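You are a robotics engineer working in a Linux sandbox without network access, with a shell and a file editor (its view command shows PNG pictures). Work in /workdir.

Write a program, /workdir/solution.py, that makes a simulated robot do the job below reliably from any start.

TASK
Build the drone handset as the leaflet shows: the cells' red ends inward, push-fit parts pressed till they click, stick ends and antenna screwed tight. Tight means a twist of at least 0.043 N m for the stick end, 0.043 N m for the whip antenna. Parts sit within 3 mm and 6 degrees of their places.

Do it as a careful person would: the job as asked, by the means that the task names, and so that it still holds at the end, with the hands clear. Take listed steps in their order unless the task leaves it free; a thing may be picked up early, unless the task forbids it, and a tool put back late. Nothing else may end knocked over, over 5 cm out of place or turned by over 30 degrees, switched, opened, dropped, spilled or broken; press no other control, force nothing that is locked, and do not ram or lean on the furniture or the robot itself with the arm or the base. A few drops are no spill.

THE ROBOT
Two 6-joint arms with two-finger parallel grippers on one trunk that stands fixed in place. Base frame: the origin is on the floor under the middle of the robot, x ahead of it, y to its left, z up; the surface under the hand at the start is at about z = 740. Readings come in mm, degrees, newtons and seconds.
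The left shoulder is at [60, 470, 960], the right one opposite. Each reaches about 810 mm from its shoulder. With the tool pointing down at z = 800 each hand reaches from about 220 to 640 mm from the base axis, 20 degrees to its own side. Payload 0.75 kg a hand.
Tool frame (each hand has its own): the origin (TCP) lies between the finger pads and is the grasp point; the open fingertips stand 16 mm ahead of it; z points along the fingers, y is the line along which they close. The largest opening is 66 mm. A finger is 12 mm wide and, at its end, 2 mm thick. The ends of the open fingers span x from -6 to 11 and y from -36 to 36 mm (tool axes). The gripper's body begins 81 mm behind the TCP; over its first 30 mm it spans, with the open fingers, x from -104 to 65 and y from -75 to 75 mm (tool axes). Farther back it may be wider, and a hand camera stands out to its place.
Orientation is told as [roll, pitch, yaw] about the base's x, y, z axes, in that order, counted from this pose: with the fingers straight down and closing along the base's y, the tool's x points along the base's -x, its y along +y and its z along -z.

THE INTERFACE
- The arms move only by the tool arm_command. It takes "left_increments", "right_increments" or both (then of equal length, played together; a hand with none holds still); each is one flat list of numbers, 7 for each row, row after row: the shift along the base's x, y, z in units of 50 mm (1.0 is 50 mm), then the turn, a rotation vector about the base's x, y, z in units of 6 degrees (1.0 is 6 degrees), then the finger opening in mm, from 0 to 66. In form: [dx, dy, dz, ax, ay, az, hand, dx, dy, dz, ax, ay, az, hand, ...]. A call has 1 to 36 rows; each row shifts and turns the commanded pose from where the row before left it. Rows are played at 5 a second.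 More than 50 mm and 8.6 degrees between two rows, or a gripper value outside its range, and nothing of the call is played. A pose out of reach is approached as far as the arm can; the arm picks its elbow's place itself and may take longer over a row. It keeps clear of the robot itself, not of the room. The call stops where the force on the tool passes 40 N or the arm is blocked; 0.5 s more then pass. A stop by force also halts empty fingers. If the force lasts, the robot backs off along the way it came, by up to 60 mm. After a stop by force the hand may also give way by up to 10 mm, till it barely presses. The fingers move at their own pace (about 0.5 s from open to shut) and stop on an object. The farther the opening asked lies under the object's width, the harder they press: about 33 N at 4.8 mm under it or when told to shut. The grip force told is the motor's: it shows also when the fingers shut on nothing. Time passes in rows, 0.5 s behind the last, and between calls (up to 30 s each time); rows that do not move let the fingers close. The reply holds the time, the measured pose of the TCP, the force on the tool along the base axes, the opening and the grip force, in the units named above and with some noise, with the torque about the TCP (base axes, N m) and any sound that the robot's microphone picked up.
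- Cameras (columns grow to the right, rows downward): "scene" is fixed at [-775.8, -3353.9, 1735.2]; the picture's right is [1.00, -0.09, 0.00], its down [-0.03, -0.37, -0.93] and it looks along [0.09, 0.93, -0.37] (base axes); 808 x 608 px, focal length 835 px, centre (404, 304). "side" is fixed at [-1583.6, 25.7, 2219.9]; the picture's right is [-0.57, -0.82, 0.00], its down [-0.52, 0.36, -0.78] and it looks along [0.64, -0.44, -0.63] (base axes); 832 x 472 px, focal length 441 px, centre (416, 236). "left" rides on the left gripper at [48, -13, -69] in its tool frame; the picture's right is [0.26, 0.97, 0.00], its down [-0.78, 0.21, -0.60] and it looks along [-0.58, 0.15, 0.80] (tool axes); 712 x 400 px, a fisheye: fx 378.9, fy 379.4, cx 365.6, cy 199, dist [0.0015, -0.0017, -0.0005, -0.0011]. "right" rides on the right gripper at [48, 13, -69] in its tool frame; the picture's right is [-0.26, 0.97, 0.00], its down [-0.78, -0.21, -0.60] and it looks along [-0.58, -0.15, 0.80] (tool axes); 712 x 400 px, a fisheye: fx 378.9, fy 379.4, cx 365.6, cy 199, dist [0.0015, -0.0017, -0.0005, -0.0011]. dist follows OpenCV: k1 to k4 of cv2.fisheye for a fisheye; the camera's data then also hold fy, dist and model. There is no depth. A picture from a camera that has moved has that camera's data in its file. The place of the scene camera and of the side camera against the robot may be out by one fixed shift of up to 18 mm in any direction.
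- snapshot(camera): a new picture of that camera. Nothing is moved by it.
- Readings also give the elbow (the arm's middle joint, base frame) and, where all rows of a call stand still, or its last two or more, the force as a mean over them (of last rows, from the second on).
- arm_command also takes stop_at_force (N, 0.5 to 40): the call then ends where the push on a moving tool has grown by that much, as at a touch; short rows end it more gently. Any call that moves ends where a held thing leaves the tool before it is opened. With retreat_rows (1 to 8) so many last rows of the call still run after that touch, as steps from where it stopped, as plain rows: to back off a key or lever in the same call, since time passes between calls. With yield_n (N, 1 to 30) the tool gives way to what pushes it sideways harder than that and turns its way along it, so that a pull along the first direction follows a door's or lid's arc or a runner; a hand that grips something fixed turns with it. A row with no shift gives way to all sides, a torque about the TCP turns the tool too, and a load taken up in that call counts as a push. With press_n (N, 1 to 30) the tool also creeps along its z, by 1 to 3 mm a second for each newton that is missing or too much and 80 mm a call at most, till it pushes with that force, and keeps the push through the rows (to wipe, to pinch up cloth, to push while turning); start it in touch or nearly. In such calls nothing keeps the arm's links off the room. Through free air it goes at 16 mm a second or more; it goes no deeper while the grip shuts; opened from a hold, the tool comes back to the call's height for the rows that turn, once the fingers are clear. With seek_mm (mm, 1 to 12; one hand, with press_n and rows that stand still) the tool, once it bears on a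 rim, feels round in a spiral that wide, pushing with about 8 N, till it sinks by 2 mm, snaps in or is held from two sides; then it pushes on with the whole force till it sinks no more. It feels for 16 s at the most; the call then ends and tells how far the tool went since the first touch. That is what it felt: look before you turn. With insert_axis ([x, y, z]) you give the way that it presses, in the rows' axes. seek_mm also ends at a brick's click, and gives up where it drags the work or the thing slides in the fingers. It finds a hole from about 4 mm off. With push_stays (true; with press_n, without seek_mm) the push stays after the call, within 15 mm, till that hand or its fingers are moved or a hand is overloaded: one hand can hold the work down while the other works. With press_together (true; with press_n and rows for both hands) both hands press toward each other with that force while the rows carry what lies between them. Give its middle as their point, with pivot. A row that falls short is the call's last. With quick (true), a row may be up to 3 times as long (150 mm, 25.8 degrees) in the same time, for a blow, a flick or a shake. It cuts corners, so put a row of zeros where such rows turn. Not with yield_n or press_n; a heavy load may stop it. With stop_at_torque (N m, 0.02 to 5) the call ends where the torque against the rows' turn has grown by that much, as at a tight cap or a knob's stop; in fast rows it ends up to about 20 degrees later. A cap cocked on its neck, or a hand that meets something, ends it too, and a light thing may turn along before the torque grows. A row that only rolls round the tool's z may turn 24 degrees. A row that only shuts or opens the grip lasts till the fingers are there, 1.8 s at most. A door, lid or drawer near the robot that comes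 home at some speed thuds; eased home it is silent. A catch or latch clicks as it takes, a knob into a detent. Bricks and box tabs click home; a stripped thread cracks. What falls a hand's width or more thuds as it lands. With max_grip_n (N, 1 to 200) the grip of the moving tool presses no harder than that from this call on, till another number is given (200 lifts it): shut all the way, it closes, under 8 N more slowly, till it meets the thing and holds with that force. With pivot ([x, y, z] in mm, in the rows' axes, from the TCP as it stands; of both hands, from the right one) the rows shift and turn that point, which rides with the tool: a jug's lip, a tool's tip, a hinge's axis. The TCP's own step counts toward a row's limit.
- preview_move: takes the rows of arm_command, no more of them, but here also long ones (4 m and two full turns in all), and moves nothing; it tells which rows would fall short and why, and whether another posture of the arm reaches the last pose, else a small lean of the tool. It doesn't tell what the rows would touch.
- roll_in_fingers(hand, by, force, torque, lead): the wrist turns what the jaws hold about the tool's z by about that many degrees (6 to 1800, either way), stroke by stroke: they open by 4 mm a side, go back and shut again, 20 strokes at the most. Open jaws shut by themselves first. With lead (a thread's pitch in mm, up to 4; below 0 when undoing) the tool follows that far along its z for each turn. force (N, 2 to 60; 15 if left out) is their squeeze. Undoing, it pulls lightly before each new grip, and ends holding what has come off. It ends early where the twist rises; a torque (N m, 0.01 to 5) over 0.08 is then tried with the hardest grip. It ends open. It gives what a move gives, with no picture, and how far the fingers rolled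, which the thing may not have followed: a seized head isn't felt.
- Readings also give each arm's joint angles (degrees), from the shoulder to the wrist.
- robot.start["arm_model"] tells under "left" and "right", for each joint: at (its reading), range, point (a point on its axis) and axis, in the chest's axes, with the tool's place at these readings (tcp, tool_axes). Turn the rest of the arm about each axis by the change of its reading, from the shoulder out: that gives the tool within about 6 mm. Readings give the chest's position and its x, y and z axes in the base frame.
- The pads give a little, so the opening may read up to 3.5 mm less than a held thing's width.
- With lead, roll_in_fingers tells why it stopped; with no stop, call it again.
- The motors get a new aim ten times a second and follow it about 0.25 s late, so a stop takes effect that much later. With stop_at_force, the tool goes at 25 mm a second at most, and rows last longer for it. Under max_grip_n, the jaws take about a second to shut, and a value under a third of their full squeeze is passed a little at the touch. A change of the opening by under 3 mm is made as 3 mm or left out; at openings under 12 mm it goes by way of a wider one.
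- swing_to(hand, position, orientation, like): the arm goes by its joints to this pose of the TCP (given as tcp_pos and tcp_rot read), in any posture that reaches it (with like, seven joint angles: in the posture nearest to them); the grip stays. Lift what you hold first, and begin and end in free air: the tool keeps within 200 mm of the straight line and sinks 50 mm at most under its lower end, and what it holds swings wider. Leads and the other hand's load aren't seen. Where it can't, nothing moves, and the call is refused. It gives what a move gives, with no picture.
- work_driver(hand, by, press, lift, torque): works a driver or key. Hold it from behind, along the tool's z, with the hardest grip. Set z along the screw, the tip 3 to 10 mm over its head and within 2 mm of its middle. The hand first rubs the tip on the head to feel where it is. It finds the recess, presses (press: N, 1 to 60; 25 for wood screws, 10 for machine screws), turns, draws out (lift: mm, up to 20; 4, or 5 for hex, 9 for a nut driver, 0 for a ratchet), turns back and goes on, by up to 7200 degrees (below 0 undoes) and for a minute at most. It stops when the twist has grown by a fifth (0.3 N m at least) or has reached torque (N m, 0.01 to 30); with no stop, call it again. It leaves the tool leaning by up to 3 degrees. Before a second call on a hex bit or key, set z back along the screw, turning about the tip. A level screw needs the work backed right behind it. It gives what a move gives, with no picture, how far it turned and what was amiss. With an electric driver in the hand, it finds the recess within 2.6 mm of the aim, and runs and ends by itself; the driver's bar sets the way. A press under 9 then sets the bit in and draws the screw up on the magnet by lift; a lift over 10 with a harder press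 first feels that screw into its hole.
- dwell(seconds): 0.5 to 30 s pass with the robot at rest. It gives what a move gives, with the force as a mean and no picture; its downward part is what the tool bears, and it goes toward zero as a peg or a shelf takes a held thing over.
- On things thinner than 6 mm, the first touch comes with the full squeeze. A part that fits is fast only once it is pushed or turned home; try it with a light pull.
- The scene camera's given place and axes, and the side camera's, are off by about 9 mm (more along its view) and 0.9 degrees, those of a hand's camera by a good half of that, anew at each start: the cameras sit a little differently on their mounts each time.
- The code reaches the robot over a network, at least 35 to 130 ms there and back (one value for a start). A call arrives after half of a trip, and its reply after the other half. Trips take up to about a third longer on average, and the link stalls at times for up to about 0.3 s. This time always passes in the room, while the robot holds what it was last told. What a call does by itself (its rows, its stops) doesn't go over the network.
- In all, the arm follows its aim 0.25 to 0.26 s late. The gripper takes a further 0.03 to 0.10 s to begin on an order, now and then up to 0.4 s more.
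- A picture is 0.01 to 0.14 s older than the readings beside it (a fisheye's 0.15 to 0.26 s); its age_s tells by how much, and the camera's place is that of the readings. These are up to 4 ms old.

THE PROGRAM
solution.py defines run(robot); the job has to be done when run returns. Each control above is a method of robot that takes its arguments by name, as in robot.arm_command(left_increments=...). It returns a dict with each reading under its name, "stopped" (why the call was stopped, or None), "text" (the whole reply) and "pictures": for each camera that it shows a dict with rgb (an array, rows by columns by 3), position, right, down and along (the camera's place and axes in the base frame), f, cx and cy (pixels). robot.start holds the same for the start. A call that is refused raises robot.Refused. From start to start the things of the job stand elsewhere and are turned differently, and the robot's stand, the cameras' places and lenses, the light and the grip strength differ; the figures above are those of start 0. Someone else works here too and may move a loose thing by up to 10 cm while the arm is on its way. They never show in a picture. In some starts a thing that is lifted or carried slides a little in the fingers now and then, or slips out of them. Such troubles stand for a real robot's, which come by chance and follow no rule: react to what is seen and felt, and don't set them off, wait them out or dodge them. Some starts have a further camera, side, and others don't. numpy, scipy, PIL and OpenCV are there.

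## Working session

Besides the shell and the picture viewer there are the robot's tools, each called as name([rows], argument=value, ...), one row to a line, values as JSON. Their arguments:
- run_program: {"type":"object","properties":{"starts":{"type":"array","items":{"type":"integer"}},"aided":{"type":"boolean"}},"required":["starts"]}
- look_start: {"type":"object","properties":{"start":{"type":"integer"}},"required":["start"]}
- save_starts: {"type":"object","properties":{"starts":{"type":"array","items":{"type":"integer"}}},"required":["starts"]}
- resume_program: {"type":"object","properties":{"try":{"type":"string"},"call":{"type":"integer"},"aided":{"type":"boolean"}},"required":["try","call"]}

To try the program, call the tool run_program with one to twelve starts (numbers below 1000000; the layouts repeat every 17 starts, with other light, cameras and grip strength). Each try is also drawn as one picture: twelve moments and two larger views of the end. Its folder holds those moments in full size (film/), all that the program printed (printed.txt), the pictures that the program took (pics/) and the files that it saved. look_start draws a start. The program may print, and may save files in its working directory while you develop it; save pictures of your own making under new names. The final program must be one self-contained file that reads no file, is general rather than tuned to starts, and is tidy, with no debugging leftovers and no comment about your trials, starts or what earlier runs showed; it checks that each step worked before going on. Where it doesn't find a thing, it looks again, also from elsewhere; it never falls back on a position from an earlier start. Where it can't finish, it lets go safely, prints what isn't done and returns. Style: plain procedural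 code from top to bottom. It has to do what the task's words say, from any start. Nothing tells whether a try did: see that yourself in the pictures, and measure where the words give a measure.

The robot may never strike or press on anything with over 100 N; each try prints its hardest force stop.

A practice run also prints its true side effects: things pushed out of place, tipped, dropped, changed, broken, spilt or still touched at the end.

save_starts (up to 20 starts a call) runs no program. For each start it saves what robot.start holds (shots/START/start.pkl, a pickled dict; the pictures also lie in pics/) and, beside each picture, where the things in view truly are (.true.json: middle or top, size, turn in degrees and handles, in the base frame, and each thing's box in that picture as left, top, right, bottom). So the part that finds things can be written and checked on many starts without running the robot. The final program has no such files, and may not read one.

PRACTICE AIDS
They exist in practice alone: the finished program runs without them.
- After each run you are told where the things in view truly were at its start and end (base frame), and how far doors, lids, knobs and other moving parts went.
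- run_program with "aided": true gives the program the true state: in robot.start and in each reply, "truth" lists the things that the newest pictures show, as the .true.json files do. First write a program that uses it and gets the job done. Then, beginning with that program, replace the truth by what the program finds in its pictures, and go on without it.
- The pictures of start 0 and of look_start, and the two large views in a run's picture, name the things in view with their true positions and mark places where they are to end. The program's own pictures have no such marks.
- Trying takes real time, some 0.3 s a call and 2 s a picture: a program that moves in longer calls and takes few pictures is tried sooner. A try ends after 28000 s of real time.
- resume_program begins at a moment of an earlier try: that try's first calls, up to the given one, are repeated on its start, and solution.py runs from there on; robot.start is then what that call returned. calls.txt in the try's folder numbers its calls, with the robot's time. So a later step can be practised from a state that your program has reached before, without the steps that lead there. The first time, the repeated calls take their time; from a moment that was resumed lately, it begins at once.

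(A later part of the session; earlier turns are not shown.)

```bash
cd /workdir && cat src/10_geometry.py src/20_models.py src/25_parts.py
```

```text
"""Builds the drone handset.

Both arms are calibrated against the back shell, and the table is surveyed with the hand cameras. Every thing is
located by fitting the edges of a solid model to the pictures. The left arm fits all parts from straight above; parts
that it cannot take that way are first carried over or stood up. Lengths are in mm, angles in degrees, and poses are
4 x 4 matrices in the base frame unless their name says otherwise.
"""
import itertools
from types import SimpleNamespace as Record

import cv2
import numpy as np
from numpy.linalg import inv, norm
from scipy.optimize import lsq_linear
from scipy.spatial.transform import Rotation

HANDS = ("left", "right")
SIDE = {"left": 1, "right": -1}
X, Y, Z = np.eye(3)

arms = {}
world = Record()


class Trouble(Exception):
    """A step did not work out."""


# ---------------------------------------------------------------- frames

def turn(vector):
    """Rotation matrix of a rotation vector."""
    return Rotation.from_rotvec(vector, degrees=True).as_matrix()


def frame(place=(0, 0, 0), rotation=(0, 0, 0)):
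    """Pose from a place and a rotation vector or matrix."""
    pose = np.eye(4)
    pose[:3, :3] = turn(rotation) if np.ndim(rotation) == 1 else rotation
    pose[:3, 3] = place
    return pose


def twist(six):
    """Pose from a rotation vector followed by a shift."""
    return frame(six[3:], six[:3])


def untwist(pose):
    return np.r_[Rotation.from_matrix(pose[:3, :3]).as_rotvec(degrees=True), pose[:3, 3]]


def apply(pose, points):
    return np.asarray(points) @ pose[:3, :3].T + pose[:3, 3]


def shifted(pose, shift):
    return frame(pose[:3, 3] + shift, pose[:3, :3])


def unit(vector):
    return vector / (norm(vector, axis=-1, keepdims=True) + 1e-12)


def heading(vector):
    return np.degrees(np.arctan2(vector[1], vector[0]))


def angle(a, b):
    return np.degrees(np.arccos(np.clip(unit(a) @ unit(b), -1, 1)))


def spread(rotation, shift, pose=np.eye(4)):
    """Information matrix of a pose that is known to within these deviations along the axes that it is told in."""
    scaled = np.kron(np.eye(2), pose[:3, :3]).T / np.r_[np.broadcast_to(rotation, 3), np.broadcast_to(shift, 3)]
    return scaled @ scaled.T


# ---------------------------------------------------------------- kinematics

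UPPER_ARM, FOREARM, WRIST = np.array([60.0, 0, 300]), 300.0, 199.8
JOINT_LOW = np.array([-100, -100, 26, -115, 12, -165])
JOINT_HIGH = np.array([100, 68, 160, 115, 120, 165])
FRICTION = np.array([0.22, 0.7, 0.42, 0.12, 0.1, 0.3])
STICTION = np.array([0.3, 0.85, 0.55, 0.14, 0.1, 0.35])
TOOL_DOWN = np.diag([-1.0, 1, -1])


def shoulder(hand):
    return np.array([60, 470 * SIDE[hand], 960.0])


def forward(hand, joints):
    """Tool pose at these angles of waist, shoulder, elbow, forearm roll, wrist pitch and wrist roll."""
    r = turn(np.array([Z, Y, Y, Z, Y, Z]) * joints[:, None])
    upper = r[0] @ r[1]
    fore = upper @ r[2]
    tool = fore @ r[3] @ r[4] @ r[5]
    return frame(shoulder(hand) + upper @ UPPER_ARM + FOREARM * fore[:, 2] + WRIST * tool[:, 2], tool)


def inverse(hand, pose):
    """Joint angles for one tool pose or a stack of them; a pose too far away gives a straight elbow."""
    wrist = pose[..., :3, 3] - WRIST * pose[..., :3, 2] - shoulder(hand)
    upper, crook = norm(UPPER_ARM), np.arctan2(UPPER_ARM[0], UPPER_ARM[2])
    waist = np.arctan2(wrist[..., 1], wrist[..., 0])
    bend = np.arccos(np.clip(((wrist ** 2).sum(-1) - upper ** 2 - FOREARM ** 2) / (2 * upper * FOREARM), -1, 1))
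    lean = (np.arctan2(norm(wrist[..., :2], axis=-1), wrist[..., 2])
            - np.arctan2(FOREARM * np.sin(bend), upper + FOREARM * np.cos(bend)))
    (c, s), (up, out) = (np.cos(waist), np.sin(waist)), (np.cos(lean + bend), np.sin(lean + bend))
    to_forearm = np.moveaxis(np.array([[c * up, s * up, -out], [-s, c, 0 * c], [c * out, s * out, up]]), (0, 1), (-2, -1))
    rest = to_forearm @ pose[..., :3, :3]
    return np.degrees(np.stack([waist, lean - crook, bend + crook, np.arctan2(rest[..., 1, 2], rest[..., 0, 2]),
                                np.arccos(np.clip(rest[..., 2, 2], -1, 1)),
                                np.arctan2(rest[..., 2, 1], -rest[..., 2, 0])], -1))


def true_pose(hand, joints):
    """Where the tool truly is when the motors read these angles."""
    return shifted(forward(hand, joints + arms[hand].offsets), arms[hand].shift)


def joints_for(hand, pose):
    """What the motors read when the tool truly is at this pose."""
    return inverse(hand, frame(-arms[hand].shift) @ pose) - arms[hand].offsets


def tool_pose(hand):
    return true_pose(hand, arms[hand].joints)


def reachable(hand, pose, margin=0):
    joints = joints_for(hand, pose)
    return ((joints > JOINT_LOW + margin) & (joints < JOINT_HIGH - margin)).all(-1)


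def sag(joints):
    """How far gravity draws each joint beyond its command."""
    upper, fore = np.sin(np.radians([joints[1] + 11.3, joints[1] + joints[2]]))
    return np.array([0, 1.2 * upper + 0.45 * fore, 0.6 * fore, 0, 0, 0])


def note(reading):
    """Takes over the joint angles, finger gaps and forces of a reply, and passes the reply on."""
    for hand in HANDS:
        rotation = Rotation.from_euler("xyz", reading[hand + "_tcp_rot"], degrees=True).as_matrix() @ TOOL_DOWN
        arms[hand].joints = inverse(hand, frame(reading[hand + "_tcp_pos"], rotation))
        arms[hand].gap, arms[hand].force = reading[hand + "_finger_gap"], np.array(reading[hand + "_ft_force"])
    world.reading = reading
    return reading


# ---------------------------------------------------------------- solid models

TABLE = (0.62, 0.57, 0.46)
BLACK, CHARCOAL, GREY, WHITE = (0.12, 0.11, 0.1), (0.3, 0.32, 0.35), (0.38, 0.39, 0.42), (0.85, 0.84, 0.8)
STEEL, GOLD, YELLOW, RED = (0.55, 0.54, 0.51), (0.72, 0.58, 0.22), (0.8, 0.58, 0.05), (0.65, 0.08, 0.06)
GREEN, BLUE, SKY, HOLE = (0.08, 0.45, 0.22), (0.08, 0.28, 0.58), (0.2, 0.5, 0.65), (0.25, 0.22, 0.15)
FLOOR = 6.5


def loft(low, top, colour, round_=False, edges=True):
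    """Convex solid between two polygons, as its face planes and its edges with the faces that meet there."""
    low, top = np.array(low, float), np.array(top, float)
    count = len(low)
    k, following = np.arange(count), np.roll(np.arange(count), -1)
    middle = (low.mean(0) + top.mean(0)) / 2
    caps = [np.cross(ring - middle, ring[following] - middle).sum(0) for ring in (low, top)]
    normals = unit(np.vstack([np.cross(low[following] - top, top[following] - low)] + caps))
    anchors = np.vstack([low, low[0], top[0]])
    normals *= np.sign(((anchors - middle) * normals).sum(1))[:, None]
    return Record(normals=normals, levels=(normals * anchors).sum(1), middle=middle, colour=colour, edges=edges,
                  radius=norm(np.vstack([low, top]) - middle, axis=1).max(),
                  starts=np.vstack([low, top, low]), ends=np.vstack([low[following], top[following], top]),
                  faces=np.c_[np.r_[k, k, k], np.r_[0 * k + count, 0 * k + count + 1, (k - 1) % count]],
                  smooth=np.r_[np.zeros(2 * count, bool), np.full(count, round_)])


def prism(polygon, z0, z1, colour, **kind):
    return loft([(*p, z0) for p in polygon], [(*p, z1) for p in polygon], colour, **kind)


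def box(x, y, width, depth, z0, z1, colour, **kind):
    corners = np.array([[-1, -1], [1, -1], [1, 1], [-1, 1]]) * [width / 2, depth / 2] + [x, y]
    return prism(corners, z0, z1, colour, **kind)


def circle(degrees):
    return np.c_[np.cos(np.radians(degrees)), np.sin(np.radians(degrees))]


def rod(x, y, radius, z0, z1, colour, top_radius=None, edges=True):
    count = 12 if radius < 4 else 24 if radius < 10 else 40
    ring = circle(np.arange(count) * 360 / count) * (1.5 - np.cos(np.pi / count) / 2)
    return loft([(*p, z0) for p in ring * radius + [x, y]], [(*p, z1) for p in ring * (top_radius or radius) + [x, y]],
                colour, True, edges)


def curved_wall(x, y, inner, outer, z0, z1, colour, degrees):
    ring = circle(degrees)
    return [prism(np.array([a * inner, a * outer, b * outer, b * inner]) + [x, y], z0, z1, colour, round_=True)
            for a, b in zip(ring, ring[1:])]


def quadrants(x, y):
    return [(x, y), (-x, y), (-x, -y), (x, -y)]


def plate(width, depth, radius, z0, z1, colour):
    corners = [corner + radius * circle(90 * k + np.arange(0, 91, 30))
               for k, corner in enumerate(quadrants(width / 2 - radius, depth / 2 - radius))]
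    return prism(np.vstack(corners), z0, z1, colour, round_=True)


def brackets(x, y, half_width, half_depth, wall, leg, z0, z1, colour):
    solids = []
    for a, b in quadrants(1, 1):
        solids += [box(x + a * (half_width + wall / 2), y + b * (half_depth + wall - leg / 2), wall, leg, z0, z1, colour),
                   box(x + a * (half_width + wall - leg / 2), y + b * (half_depth + wall / 2), leg, wall, z0, z1, colour)]
    return solids


def moved(solids, pose):
    result = []
    for solid in solids:
        copy = Record(**vars(solid))
        copy.starts, copy.ends, copy.middle = (apply(pose, p) for p in (solid.starts, solid.ends, solid.middle))
        copy.normals = solid.normals @ pose[:3, :3].T
        copy.levels = solid.levels + copy.normals @ pose[:3, 3]
        result.append(copy)
    return result


def make_model(solids, step=1.5):
    """Solids together with evenly spaced points on their edges."""
    drawn = [solid for solid in solids if solid.edges]
    starts, ends, smooth = (np.concatenate([getattr(s, key) for s in drawn]) for key in ("starts", "ends", "smooth"))
    normals = np.concatenate([solid.normals[solid.faces] for solid in drawn])
    lengths = norm(ends - starts, axis=1)
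    counts = np.maximum(1, np.round(lengths / step)).astype(int)
    edge = np.repeat(np.arange(len(counts)), counts)
    share = (np.arange(len(edge)) - np.repeat(np.cumsum(counts) - counts, counts) + 0.5) / counts[edge]
    return Record(solids=solids, points=starts[edge] + (ends - starts)[edge] * share[:, None], smooth=smooth[edge],
                  tangents=unit(ends - starts)[edge], normals=normals[edge], lengths=(lengths / counts)[edge])


def finger_solids(gap):
    """The two wedge-shaped fingers, in the tool frame."""
    solids = []
    for side in (-1, 1):
        for z0, z1, edges in ((15, -38, True), (-38, -72, False)):
            back = np.array([15 - z0, 15 - z1, 15 - z1, 15 - z0])
            x = np.array([-1.1, -1.1, 9.1, 9.1]) + back * [-0.355, -0.355, 0.195, 0.195]
            inner = gap / 2 + 0.1 * back
            solids.append(loft(np.c_[x, side * inner, 15 - back],
                               np.c_[x, side * (inner + 1.25 + 0.36 * back), 15 - back], BLACK, edges=edges))
        hub = rod(22, 54, 9.5, side * (gap / 2 + 6), side * (gap / 2 + 24), BLACK, edges=False)
        solids += moved([hub, box(12, 70, 34, 24, side * (gap / 2 + 6), side * (gap / 2 + 30), BLACK, edges=False)],
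                        frame(rotation=-90 * X))
    return solids


def back_shell_solids():
    """The back shell: origin on the table under its middle, x along its long side, y toward the antenna."""
    solids = [box(0, 0, 180, 136, 0, FLOOR, (0.33, 0.34, 0.37), edges=False)]
    for k, corner in enumerate(quadrants(84.5, 62.7)):
        solids += curved_wall(*corner, 4.9, 7, 4.5, 18.1, GREY, 90 * k + np.arange(0, 91, 30))
    for s in (-1, 1):
        solids += [box(0, s * 68.65, 169, 2.1, 4.5, 18.1, GREY), box(s * 90.45, 0, 2.1, 125.4, 4.5, 18.1, GREY),
                   rod(s * 24, 54, 5.4, FLOOR, 30.5, GREEN), rod(s * 24, 54, 2.85, 30.5, 45.1, STEEL),
                   box(s * 18.6, -48, 2.2, 13.7, FLOOR, 25.4, RED), box(s * 87.4, -48, 2, 13.7, FLOOR, 25.4, BLACK),
                   rod(s * 17, 39, 1.25, FLOOR, 14.1, STEEL)]
        solids += brackets(s * 55, 3, 23.6, 23.6, 2.2, 11, FLOOR, 13.4, GREY)
        solids += [box(s * x, -48, 5.7, 19.1, FLOOR, 11.6, BLACK) for x in (34, 72)]
        for t in (-1, 1):
            solids += [box(s * 36, t * 65.3, 11.8, 2.3, FLOOR, 23.3, GREY),
                       box(s * 87.3, t * 30, 2.3, 5.8, FLOOR, 23.3, GREY)]
            solids += [box(s * x, -48 + t * 10.85, 5.7, 2.6, FLOOR, 20.7, BLACK) for x in (34, 72)]
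            for x in (49, 74):
                solids += [box(s * x + t * 8.5, 52, 1.8, 18.8, FLOOR, 15.2, BLACK),
                           box(s * x, 52 + t * 8.5, 18.8, 1.8, FLOOR, 15.2, BLACK)]
    solids += [rod(0, 57, 4.2, FLOOR, 38.8, GOLD), rod(0, 57, 3, 38.8, 45.6, GOLD), rod(0, -28, 1.25, FLOOR, 14.1, STEEL)]
    return solids + curved_wall(0, -50, 13.8, 16.2, FLOOR, 10.5, GREY, np.arange(0, 361, 22.5))


def front_shell_solids():
    holes = [(0, 57, 4.85)] + [(s * x, y, radius) for s in (-1, 1)
                               for x, y, radius in ((55, 3, 21), (74, 52, 4.25), (49, 52, 4.25), (24, 54, 3.65))]
    return ([plate(184, 140, 8.3, 0, 20, WHITE), box(0, 24, 14.4, 24, 20, 31.6, BLACK),
             box(0, -10, 40.1, 28.2, 20, 20.05, HOLE)] + [rod(*hole, 20, 20.05, HOLE) for hole in holes])


def board_solids():
    return ([plate(43.9, 75.9, 2.2, 6.9, 8.1, GREEN), box(0, 1, 41, 56, 0, 6.9, BLACK),
             rod(0, -34, 1.75, 8.1, 8.15, BLACK)] + [box(0, y, 20.2, 4.4, 8.1, 8.3, GOLD) for y in (-16, 18.8)]
            + brackets(0, 18.8, 14.6, 12.6, 1.5, 6.4, 8.1, 11.4, BLACK)
            + brackets(0, -16, 19.55, 13.55, 1.5, 6.4, 8.1, 11.4, BLACK))


SOLIDS = {
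    "back shell": back_shell_solids(),
    "front shell": front_shell_solids(),
    "main board": board_solids(),
    "display": [box(0, 0, 38, 26.1, 0, 21.2, WHITE), box(0, 0, 35.5, 23.6, 21.2, 21.3, BLACK),
                box(0, 0, 32.2, 19.3, 21.2, 21.4, SKY)],
    "radio module": [box(0, 0, 28, 24, 0, 10, STEEL)] + [rod(*p, 1, 10, 13.6, GOLD) for p in quadrants(8.1, 8.1)],
    "fan": [box(0, 0, 22.9, 22.9, 0, 8, (0.16, 0.16, 0.16)), rod(0, 0, 4.1, 8, 8.1, CHARCOAL)],
    "cell": moved([rod(0, 0, 8.8, -32.4, 20.5, (0.15, 0.6, 0.28)), rod(0, 0, 8.8, 20.5, 32.3, RED)],
                  frame((0, 0, 9), 90 * Y)),
    "speaker": [rod(0, 0, 13, 0, 10.9, STEEL), rod(0, 0, 11.4, 10.9, 11, BLACK)],
    "switch": [box(0, 0, 13.7, 13.7, 0, 22.6, YELLOW), box(0, 0, 14, 14, 22.6, 25.3, STEEL),
               rod(0, 0, 3.1, 25.3, 32.3, STEEL), rod(0, 0, 1.2, 32.3, 47.5, STEEL, 1.8)],
    "gimbal": [box(0, 0, 45.8, 45.8, 0, 24, BLACK), rod(0, 0, 20.5, 24, 29.7, BLACK, edges=False),
               rod(0, 0, 20.6, 29.5, 29.8, STEEL), rod(0, 0, 18.6, 29.8, 29.9, BLACK),
               rod(0, 0, 16, 29.9, 35, BLACK, 6, edges=False), rod(0, 0, 3.6, 35, 37, STEEL),
               rod(0, 0, 2.2, 37, 46.5, STEEL)],
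    "knob": [rod(0, 0, 8.5, 0, 14.6, BLUE)],
    "stick end": [rod(0, 0, 6.4, 0, 19.9, RED)],
    "antenna": [rod(0, 0, 6.4, 0, 11, GOLD), rod(0, 0, 5.5, 11, 68, BLACK, 5.2), rod(0, 0, 5.2, 68, 72, BLACK, 2.5)],
}
MODELS = {kind: make_model(solids, 2.5 if "shell" in kind else 1.2) for kind, solids in SOLIDS.items()}




# ---------------------------------------------------------------- the kinds of parts and their seats

def describe(hue, area, symmetry, middle, widths, tip, ups=(Z,), spare=()):
    """A kind of part.

    hue, area: the colour patch that gives it away; symmetry: how often it repeats round its z (0 for round);
    middle: where it is gripped; widths: its width there along x and y; tip: how high over its foot the fingers end
    when it is fitted; ups: the directions that may point up when it lies on the table; spare: further holds, each as
    point, closing direction and width, that will do for carrying it.
    """
    axes = [(turn(degrees * Z) @ X, widths[0]) for degrees in range(0, 180, 15)] if not symmetry else zip((X, Y), widths)
    holds = [Record(point=np.array(middle, float), axis=axis, width=width, cost=0) for axis, width in axes if width]
    holds += [Record(point=np.array(point, float), axis=axis, width=width, cost=45 if axis is Z else 25) for point, axis, width in spare]
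    return Record(hue=hue, area=area, symmetry=symmetry, middle=holds[0].point, holds=holds, tip=tip, ups=ups)


KINDS = {
    "front shell": describe("white", 17000, 1, (0, 24, 26), (14.4, 24), 21.5),
    "gimbal": describe("dark", 2600, 4, (0, 0, 16), (45.8, 45.8), 11),
    "main board": describe("green", 2800, 1, (0, 0, 7), (43.9, None), 3),
    "display": describe("blue", 600, 2, (0, 0, 12), (38, 26.1), 6),
    "radio module": describe("grey", 650, 2, (0, 0, 6), (28, 24), 4.7),
    "fan": describe("dark", 550, 4, (0, 0, 5), (22.9, 22.9), 2.5),
    "cell": describe("green", 950, 1, (0, 0, 9), (None, 17.6), 4, spare=[((x, 0, 9), Y, 17.6) for x in (-16, 16)]),
    "speaker": describe("dark", 420, 0, (0, 0, 7), (26, 26), 5.5),
    "switch": describe("yellow", 400, 4, (0, 0, 15), (13.7, 13.7), 11.5, (X, Z),
                       [((0, 0, z), axis, width) for z, width in ((6, 13.7), (33, 6.2)) for axis in (X, Y)]
                       + [((0, 0, 23.7), Z, 47.5)]),
    "knob": describe("blue", 330, 0, (0, 0, 8), (17, 17), 4),
    "stick end": describe("red", 280, 0, (0, 0, 10), (12.8, 12.8), 7, (X, Z), [((0, 0, 10), Z, 19.9)]),
    "antenna": describe("dark", 450, 0, (0, 0, 30), (10.9, 10.9), 24, (Z, X)),
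}


def seat(kind, x, y, z, rim, push=0, yaw=0):
    """A place in the back shell; rim: how far above it the part first can touch; push: the force that drives it home."""
    return Record(kind=kind, pose=frame((x, y, z), yaw * Z), rim=rim, push=push)


SEATS = ([seat("main board", 0, 6, FLOOR, 7.6, 8),
          seat("display", 0, -10, FLOOR + 8.1, 3.3, 25),
          seat("radio module", 0, 24.8, FLOOR + 8.1, 3.3, 25),
          seat("fan", 0, 24.8, FLOOR + 18.1, 3.6, 15),
          seat("cell", 53, -48, FLOOR + 5, 14, 25, 180), seat("cell", -53, -48, FLOOR + 5, 14, 25),
          seat("speaker", 0, -50, FLOOR, 4, 20)]
         + [seat("switch", x, 52, FLOOR, 8.7, 25) for x in (74, 49, -49, -74)]
         + [seat("gimbal", x, 3, FLOOR, 6.9, 25) for x in (55, -55)]
         + [seat("front shell", 0, 0, 18.1, 18, 30)]
         + [seat("knob", x, 54, 38.5, 6.6, 20) for x in (24, -24)]
         + [seat("stick end", x, 3, FLOOR + 37, 9.5) for x in (55, -55)]
         + [seat("antenna", 0, 57, 38.8, 6.8)])


def middle_of(part):
    return apply(part.pose, KINDS[part.kind].middle)


def laid_down(kind, pose, up):
    """This pose of a part, turned about its middle till `up` points up, and let down onto the table."""
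    now = pose[:3, :3] @ up
    axis = np.cross(now, Z)
    rotation = turn(unit(axis if norm(axis) > 1e-6 else X) * angle(now, Z)) @ pose[:3, :3]
    place = apply(pose, KINDS[kind].middle) - rotation @ KINDS[kind].middle
    return frame((*place[:2], world.table - (MODELS[kind].points @ up).min()), rotation)


def turned(part, degrees):
    """The part's pose turned about the plumb line through its middle."""
    return frame(middle_of(part), degrees * Z) @ frame(-middle_of(part)) @ part.pose
```

```bash
cd /workdir && cat src/30_vision.py src/40_motion.py
```

```text
# ---------------------------------------------------------------- pictures

WIDTH, HEIGHT = 712, 400


def project(points):
    """Pixels of points given in a hand camera's frame."""
    radius = np.hypot(points[..., 0], points[..., 1]) + 1e-9
    theta = np.arctan2(radius, points[..., 2])
    stretch = theta * np.polyval(world.lens.bend, theta * theta) / radius
    return points[..., :2] * stretch[..., None] * world.lens.focal + world.lens.centre


def rays(pixels):
    """Unit directions of pixels in a hand camera's frame."""
    plane = (pixels - world.lens.centre) / world.lens.focal
    theta = radius = norm(plane, axis=-1) + 1e-9
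    for _ in range(3):
        theta = radius / np.polyval(world.lens.bend, theta * theta)
    return np.concatenate([plane * (np.sin(theta) / radius)[..., None], np.cos(theta)[..., None]], -1)


def sample(image, pixels):
    """Values of an image at a two-dimensional array of pixels."""
    return cv2.remap(image, pixels.astype(np.float32), None, cv2.INTER_CUBIC, borderMode=cv2.BORDER_REPLICATE)


def silhouette(solids, in_camera, grow=0):
    """Mask of the pixels that these solids cover."""
    mask = np.zeros((HEIGHT, WIDTH), np.uint8)
    for solid in solids:
        points = np.concatenate([solid.starts + (solid.ends - solid.starts) * share for share in (0, 0.25, 0.5, 0.75)])
        points = apply(in_camera, points)
        if points[:, 2].min() > 0:
            cv2.fillConvexPoly(mask, cv2.convexHull(project(points).round().astype(np.int32)), 1)
    return cv2.dilate(mask, np.ones((2 * grow + 1, 2 * grow + 1))) > 0


def camera_pose(view):
    return true_pose(view.hand, view.joints) @ arms[view.hand].mount


def stated_pose(picture):
    return twist(untwist(frame(picture["position"], np.array([picture[key] for key in ("right", "down", "along")]).T)))


def take_view(hand):
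    """A picture from a hand camera, with its colours scaled so that the table always looks the same."""
    arm = arms[hand]
    picture = world.robot.snapshot(camera=hand)["pictures"][hand]
    arm.joints = inverse(hand, stated_pose(picture) @ inv(arm.stated_mount))
    view = Record(hand=hand, joints=arm.joints, gap=arm.gap)
    view.free = ~silhouette(finger_solids(view.gap), inv(arm.mount), 5)
    image = cv2.GaussianBlur(np.asarray(picture["rgb"], np.float32) / 255, (0, 0), 0.6)
    colours = image[::4, ::4][view.free[::4, ::4]] + 0.01
    tints = np.log(colours[:, [0, 2]] / colours[:, [1]])
    bright = colours[:, 1] > 0.6 * np.percentile(colours[:, 1], 75)
    if arm.table_colour is None:
        arm.table_colour = np.median(colours[bright], axis=0)
    alike = bright & (norm(tints - np.log(arm.table_colour[[0, 2]] / arm.table_colour[1]), axis=1) < 0.09)
    table = np.median(colours[alike], axis=0) if alike.mean() > 0.15 else arm.table_colour
    view.image = image * (TABLE / table).astype(np.float32)
    view.hues = hues(cv2.GaussianBlur(view.image, (0, 0), 0.8))
    return view


# ---------------------------------------------------------------- fitting models to pictures

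def cast(solids, origin, directions):
    """For each ray: the distance to the first solid hit, its index (-1 for none) and the normal there."""
    distance = np.full(len(directions), np.inf)
    which, normal = np.full(len(directions), -1), np.zeros((len(directions), 3))
    for k, solid in enumerate(solids):
        toward = solid.middle - origin
        outside = toward @ toward - solid.radius ** 2
        near = np.nonzero(directions @ toward > np.sqrt(outside))[0] if outside > 0 else np.arange(len(directions))
        if not len(near):
            continue
        slope = directions[near] @ solid.normals.T
        depth = (solid.levels - solid.normals @ origin) / np.where(np.abs(slope) < 1e-9, 1e-9, slope)
        entering = np.where(slope < -1e-9, depth, -np.inf)
        entry, leave = entering.max(1), np.where(slope < -1e-9, np.inf, depth).min(1)
        hit = (entry < leave) & (entry > 0) & (entry < distance[near] + 1e-6)
        distance[near[hit]], which[near[hit]] = entry[hit], k
        normal[near[hit]] = solid.normals[entering.argmax(1)[hit]]
    return distance, which, normal


def outline(view, model, in_camera, others=(), hidden=None):
    """The edge points of a model that should show in a view, with their directions and expected colour steps.

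    Other solids, given in the model's frame, hide edges and lend their colours; edges inside `hidden` are left out.
    """
    origin = inv(in_camera)[:3, 3]
    facing = np.einsum("nij,nj->ni", model.normals, origin - model.points) > 0
    index = np.nonzero(np.where(model.smooth, facing[:, 0] != facing[:, 1], facing.any(1)))[0]
    points = apply(in_camera, model.points[index])
    pixels = project(points)
    keep = (points[:, 2] > 5) & ((pixels > 4) & (pixels < [WIDTH - 5, HEIGHT - 5])).all(1)
    keep[keep] = ~(~view.free if hidden is None else hidden)[tuple(pixels[keep].round().astype(int).T[::-1])]
    index, points, pixels = index[keep], points[keep], pixels[keep]
    along = (project(points + 0.01 * model.tangents[index] @ in_camera[:3, :3].T) - pixels) / 0.01
    across = unit(along[:, ::-1] * [-1, 1])
    solids = list(model.solids) + list(others)
    probes = np.vstack([pixels + step * across for step in (-0.05, 0.05, -1.2, 1.2)])
    distance, which, normal = cast(solids, origin, rays(probes) @ in_camera[:3, :3])
    light = 0.5 + 0.5 * np.clip(normal @ (camera_pose(view) @ in_camera)[2, :3], -0.3, 1)
    colour = np.array([s.colour for s in solids] + [TABLE])[which] * np.where(which < 0, 1, light)[:, None]
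    colour, excess = colour.reshape(4, -1, 3), distance.reshape(4, -1)[:2] - norm(points, axis=1)
    steps = colour[3] - colour[2]
    keep = ((np.abs(excess) < 1).any(0) & (excess.min(0) > -1)
            & (np.abs(colour[1] - colour[0]).max(1) > 0.04) & (np.abs(steps).max(1) > 0.04))
    shiny = np.array([s.colour == STEEL for s in solids] + [False])[which].reshape(4, -1)[2:].any(0)
    contrast = norm(steps, axis=1)
    weights = np.minimum(norm(along, axis=1) * model.lengths[index], 8) / 4 * np.minimum(1, 0.3 + contrast / 0.3)
    return Record(points=model.points[index][keep], across=across[keep], weights=weights[keep], contrast=contrast[keep],
                  steps=unit(steps)[keep], either_way=(shiny & (contrast < 0.3))[keep])


def edge_candidates(view, edges, in_camera, reach):
    """Up to four likely positions of each edge point along its normal, and their strengths."""
    pixels = project(apply(in_camera, edges.points))
    along = edges.across[:, ::-1] * [1, -1]
    ticks = np.arange(-reach - 1.5, reach + 1.6, 0.5)
    line = pixels[:, None] + ticks[:, None] * edges.across[:, None]
    profile = sum(sample(view.image, line + k * along[:, None]) for k in (-1.3, 0, 1.3)) / 3
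    slope = (profile[:, 4:] - profile[:, :-4]) / 2
    size = norm(slope, axis=2)
    matching = np.maximum((slope * edges.steps[:, None]).sum(2), 0) ** 2 / (size + 1e-6)
    response = np.where(edges.either_way[:, None], size, matching)
    before, here, after = response[:, :-2], response[:, 1:-1], response[:, 2:]
    peaks = np.where((here > before) & (here >= after), here, 0)
    best = np.argsort(-peaks, axis=1)[:, :4]
    before, here, after, peaks = (np.take_along_axis(v, best, 1) for v in (before, here, after, peaks))
    offsets = ticks[3:-3][best] + 0.25 * (before - after) / np.minimum(before - 2 * here + after, -1e-9)
    strengths = peaks ** 2 / (peaks ** 2 + (0.012 + 0.03 * edges.contrast[:, None]) ** 2)
    return (pixels * edges.across).sum(1)[:, None] + np.where(peaks > 0, offsets, 0), strengths


def fit(view, model, in_camera, prior, reaches=(8, 4, 2.5), expected=None, **scene):
    """Moves a model, held to its expected pose by the prior, till its edges lie on those of the picture."""
    expected = in_camera if expected is None else expected
    result = Record(in_camera=in_camera, score=0, length=0, information=np.zeros((6, 6)))
    for reach in reaches:
        edges = outline(view, model, in_camera, **scene)
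        if len(edges.points) < 8:
            return Record(in_camera=in_camera, score=0, length=0, information=np.zeros((6, 6)))
        positions, strengths = edge_candidates(view, edges, in_camera, reach)
        for blur in np.geomspace(max(reach / 2, 0.9), 0.9, 8 if reach > 5 else 4):
            points = apply(in_camera, edges.points)
            here, *nudged = ((project(points + d) * edges.across).sum(1) for d in [0, *0.01 * in_camera[:3, :3].T])
            slopes = (np.array(nudged) - here).T / 0.01
            slopes = np.c_[np.radians(np.cross(edges.points, slopes)), slopes]
            misses = positions - here[:, None]
            votes = strengths * np.exp(-misses ** 2 / (2 * blur ** 2))
            trust = edges.weights / (votes.sum(1) + 0.25) / (0.5 + blur) ** 2 / 2
            information = (slopes.T * trust * votes.sum(1)) @ slopes
            pull = slopes.T @ (trust * (votes * misses).sum(1)) - prior @ untwist(inv(expected) @ in_camera)
            in_camera = in_camera @ twist(np.linalg.solve(information + prior, pull))
        result = Record(in_camera=in_camera, score=np.average(votes.max(1), weights=edges.weights),
                        length=edges.weights.sum(), information=information)
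    return result


def scan(view, model, poses, span, blur, axes=None, **scene):
    """Slides a model, at each of these poses in the camera, over the table; gives (match, pose), best first."""
    smooth = cv2.GaussianBlur(view.image, (0, 0), blur)
    gradient = np.stack([cv2.Sobel(smooth, -1, 1, 0), cv2.Sobel(smooth, -1, 0, 1)]) / 8
    gradient /= np.sqrt((gradient ** 2).sum((0, 3), keepdims=True) + (0.025 / blur) ** 2)
    axes = camera_pose(view)[:2, :3] if axes is None else axes
    found = []
    for pose in poses:
        edges = outline(view, model, pose, **scene)
        if len(edges.points) < 8:
            continue
        some = slice(None, None, max(1, len(edges.points) // 200))
        points = apply(pose, edges.points[some])
        step = blur * norm(points.mean(0)) / world.lens.focal[0]
        ticks = np.arange(-np.ceil(span / step), np.ceil(span / step) + 1) * step
        shifts = np.array(list(itertools.product(ticks, ticks))) @ axes
        pixels = project(points[:, None] + shifts).astype(np.float32)
        slope = sum(cv2.remap(gradient[k], pixels, None, cv2.INTER_LINEAR) * edges.across[some, k, None, None]
                    for k in (0, 1))
        response = np.einsum("nkc,nc->nk", slope, edges.steps[some])
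        response = np.where(response > 0, 1, -0.3) * response ** 2
        response = np.where(edges.either_way[some, None], 0.6 * (slope ** 2).sum(2), response)
        match = np.average(response, axis=0, weights=edges.weights[some]).astype(np.float32)
        peaks = np.nonzero(match >= cv2.dilate(match.reshape(len(ticks), -1), np.ones((3, 3))).ravel())[0]
        found += [(match[k], shifted(pose, shifts[k])) for k in peaks[np.argsort(-match[peaks])[:2]]]
    return sorted(found, key=lambda entry: -entry[0])


def search(view, model, poses, span, prior, blur=2.0, tries=3, reaches=(7, 4, 2.5), axes=None, **scene):
    """The best fit among the most promising places that a scan finds."""
    starts = [pose for _, pose in scan(view, model, poses, span, blur, axes, **scene)[:tries]] or poses[:1]
    return max((fit(view, model, pose, prior, reaches, **scene) for pose in starts), key=lambda found: found.score)


def fuse(pose, prior, sightings, doubt):
    """Joins sightings (pose, information) into one pose; `doubt` is the information of each camera's own pose."""
    total, pull = prior.copy(), np.zeros(6)
    for seen, information in sightings:
        information = information @ inv(information + doubt) @ doubt
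        total += information
        pull += information @ untwist(inv(pose) @ seen)
    return pose @ twist(np.linalg.solve(total, pull))


# ---------------------------------------------------------------- moving

OPEN = 66.0


def send(hand, rows, **options):
    increments = [float(value) for row in rows for value in row]
    return note(world.robot.arm_command(**{hand + "_increments": increments}, **options))


def slacken(hand):
    """Brings the remembered command back into the band that friction allows around the measured joints."""
    joints = arms[hand].joints
    rest = joints - sag(joints)
    arms[hand].aim = np.clip(arms[hand].aim, rest - STICTION, rest + STICTION)


def drive(hand, aims, speed=35.0, pause=2, free=True, **options):
    """Takes the joint command through these aims; tells whether it got there."""
    arm = arms[hand]
    rows = []
    for aim in aims:
        for count in itertools.count(int(np.abs(aim - arm.aim).max() / 9) + 1):
            poses = [forward(hand, joints) for joints in np.linspace(arm.aim, aim, count + 1)]
            steps = np.array([np.r_[(b - a)[:3, 3], untwist(b @ inv(a))[:3]] for a, b in zip(poses, poses[1:])])
            if norm(steps[:, :3], axis=1).max() < speed and norm(steps[:, 3:], axis=1).max() < 8.4:
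                break
        rows += [[*step[:3] / 50, *step[3:] / 6, arm.opening] for step in steps]
        arm.aim = aim
    rows += [[0] * 6 + [arm.opening]] * pause
    stopped = None
    for first in range(0, len(rows), 36):
        stopped = send(hand, rows[first:first + 36], **options)["stopped"]
        if stopped:
            break
    if free or stopped:
        slacken(hand)
    return not stopped


def aim_for(hand, pose, coming_from):
    """The joint command that brings the tool to rest at a pose, given the joint angles that it comes from."""
    joints = joints_for(hand, pose)
    return joints - sag(joints) + FRICTION * np.clip((joints - coming_from) / 0.3, -1, 1)


def move(hand, *poses, gap=None, **options):
    """Moves the tool through these poses, from each to the next by turning the joints evenly."""
    arm = arms[hand]
    if gap is not None:
        arm.opening = float(np.clip(gap, 0, OPEN))
    origins = [arms[hand].joints] + [joints_for(hand, pose) for pose in poses]
    return drive(hand, [aim_for(hand, pose, origin) for pose, origin in zip(poses, origins)], **options)


def nudge(hand, shift, point=15 * Z, push=None):
    """Shifts a point of the tool a little, by the plain shift that friction lets come closest to it.

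    Waist, shoulder and elbow each stick or slide, while the wrist follows its command. With `push` the tool bears on
    something: the shoulder stays where it is, and its command goes down by that much.
    """
    arm = arms[hand]
    poses = [forward(hand, arm.joints + step) for step in np.vstack([np.zeros(6), 0.01 * np.eye(6)])]
    slopes = np.array([apply(pose, point) - apply(poses[0], point) for pose in poses[1:]]).T / 0.01
    turns = np.array([untwist(pose @ inv(poses[0]))[:3] for pose in poses[1:]]).T / 0.01
    follow = -np.linalg.solve(turns[:, 3:], turns[:, :3])
    band = STICTION[:3]
    lead = np.clip((arm.aim + sag(arm.joints) - arm.joints)[:3], -band, band)
    weights = np.array([1, 1, 0.6 if push is None else 0])
    choices = []
    for sense in map(np.array, itertools.product((0, -1, 1), (0, -1, 1) if push is None else (0,), (0, -1, 1))):
        low = np.where(sense < 0, -9, np.where(sense > 0, band, -band) - lead)
        high = np.where(sense > 0, 9, np.where(sense < 0, -band, band) - lead)
        if push is not None:
            low[1], high[1] = -push / slopes[2, 1] + np.array([0, 1e-6])
        moving = slopes[:, :3] * np.abs(sense)
        matrix = np.vstack([(moving + slopes[:, 3:] @ follow) * weights[:, None], 0.3 * np.eye(3), np.diag(0.25 * (sense == 0))])
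        wanted = np.r_[(shift - moving @ (lead - sense * band)) * weights, np.zeros(3), -0.25 * lead * (sense == 0)]
        best = lsq_linear(matrix, wanted, (low, high), method="bvls")
        choices.append((best.cost, best.x))
    step = min(choices, key=lambda choice: choice[0])[1]
    return drive(hand, [arm.aim + np.r_[step, follow @ step]], pause=1)


def settle(hand, pose, within, point=15 * Z, tries=4):
    """Nudges the tool till a point of it is where this pose has it, within so much sideways and in height."""
    for _ in range(tries):
        miss = apply(pose, point) - apply(tool_pose(hand), point)
        if norm(miss[:2]) < within[0] and abs(miss[2]) < within[1]:
            return
        if not nudge(hand, miss, point):
            raise Trouble("the arm was stopped")


def hand_points(hand):
    """Points on the gripper and on what it holds, in the tool frame."""
    part = arms[hand].holding
    held = apply(part.in_hand, some_points(part.kind)) if part else np.zeros((0, 3))
    return np.vstack([finger_points(max(arms[hand].gap, arms[hand].opening))[::3], BODY_POINTS, held])


def lifted(hand, pose, rise):
    """A pose that much above this one; drawn in, or else swung up from the shoulder, if it would be out of reach."""
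    inward = unit((shoulder(hand) - pose[:3, 3]) * [1, 1, 0])
    choices = [shifted(pose, max(0, rise) * Z + back * inward) for back in range(0, 30, 5)]
    swing = np.degrees(max(0, rise) / norm((shoulder(hand) - pose[:3, 3])[:2]))
    swung = true_pose(hand, joints_for(hand, pose) - [0, swing, 0, 0, 0, 0])
    return next((choice for choice in choices if reachable(hand, choice)), swung)


def route(hand, goal):
    """Two poses, over the tool and over the goal, between which the hand clears everything on the table."""
    points, ends = hand_points(hand), np.array([tool_pose(hand), goal])
    heights = widened(height_map(), 12) if world.clutter is not None else np.full(MAP_SIZE, TALLEST + 10)
    lowest = (points @ ends[:, 2, :3].T + ends[:, 2, 3]).min(0) - world.table
    level = 25
    for _ in range(6):
        above = [lifted(hand, pose, level - low) for pose, low in zip(ends, lowest)]
        way = np.array([true_pose(hand, joints) for joints in np.linspace(*joints_for(hand, np.array(above)), 50)])
        lacking = 18 - headroom(heights, way, points).min()
        if lacking < 1:
            break
        level = max(level, lowest.min()) + lacking
    return above


def parking(hand):
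    return frame((290, 450 * SIDE[hand], world.table + 230), TOOL_DOWN)


def travel(hand, pose, gap=None, speed=40.0):
    """Goes to a pose over everything on the table, after the other arm has got out of the way."""
    for other in HANDS:
        if other != hand and norm(tool_pose(other)[:3, 3] - parking(other)[:3, 3]) > 60:
            move(other, *route(other, parking(other)), parking(other), speed=48, pause=0)
    start = tool_pose(hand)
    up, across = route(hand, pose)
    way = [step for step, end in ((up, start), (across, pose)) if norm(step[:3, 3] - end[:3, 3]) > 3]
    if not move(hand, *way, pose, gap=gap, speed=speed):
        raise Trouble("the arm was stopped on its way")


def looking(hand, target, distance, azimuth, elevation, roll=0):
    """The tool pose whose camera looks at a point from that far, in that direction, that steeply downward."""
    camera = frame(target, azimuth * Z) @ frame(rotation=(90 + elevation) * Y) @ frame(-distance * Z, (90 + roll) * Z)
    return camera @ inv(arms[hand].mount)
```

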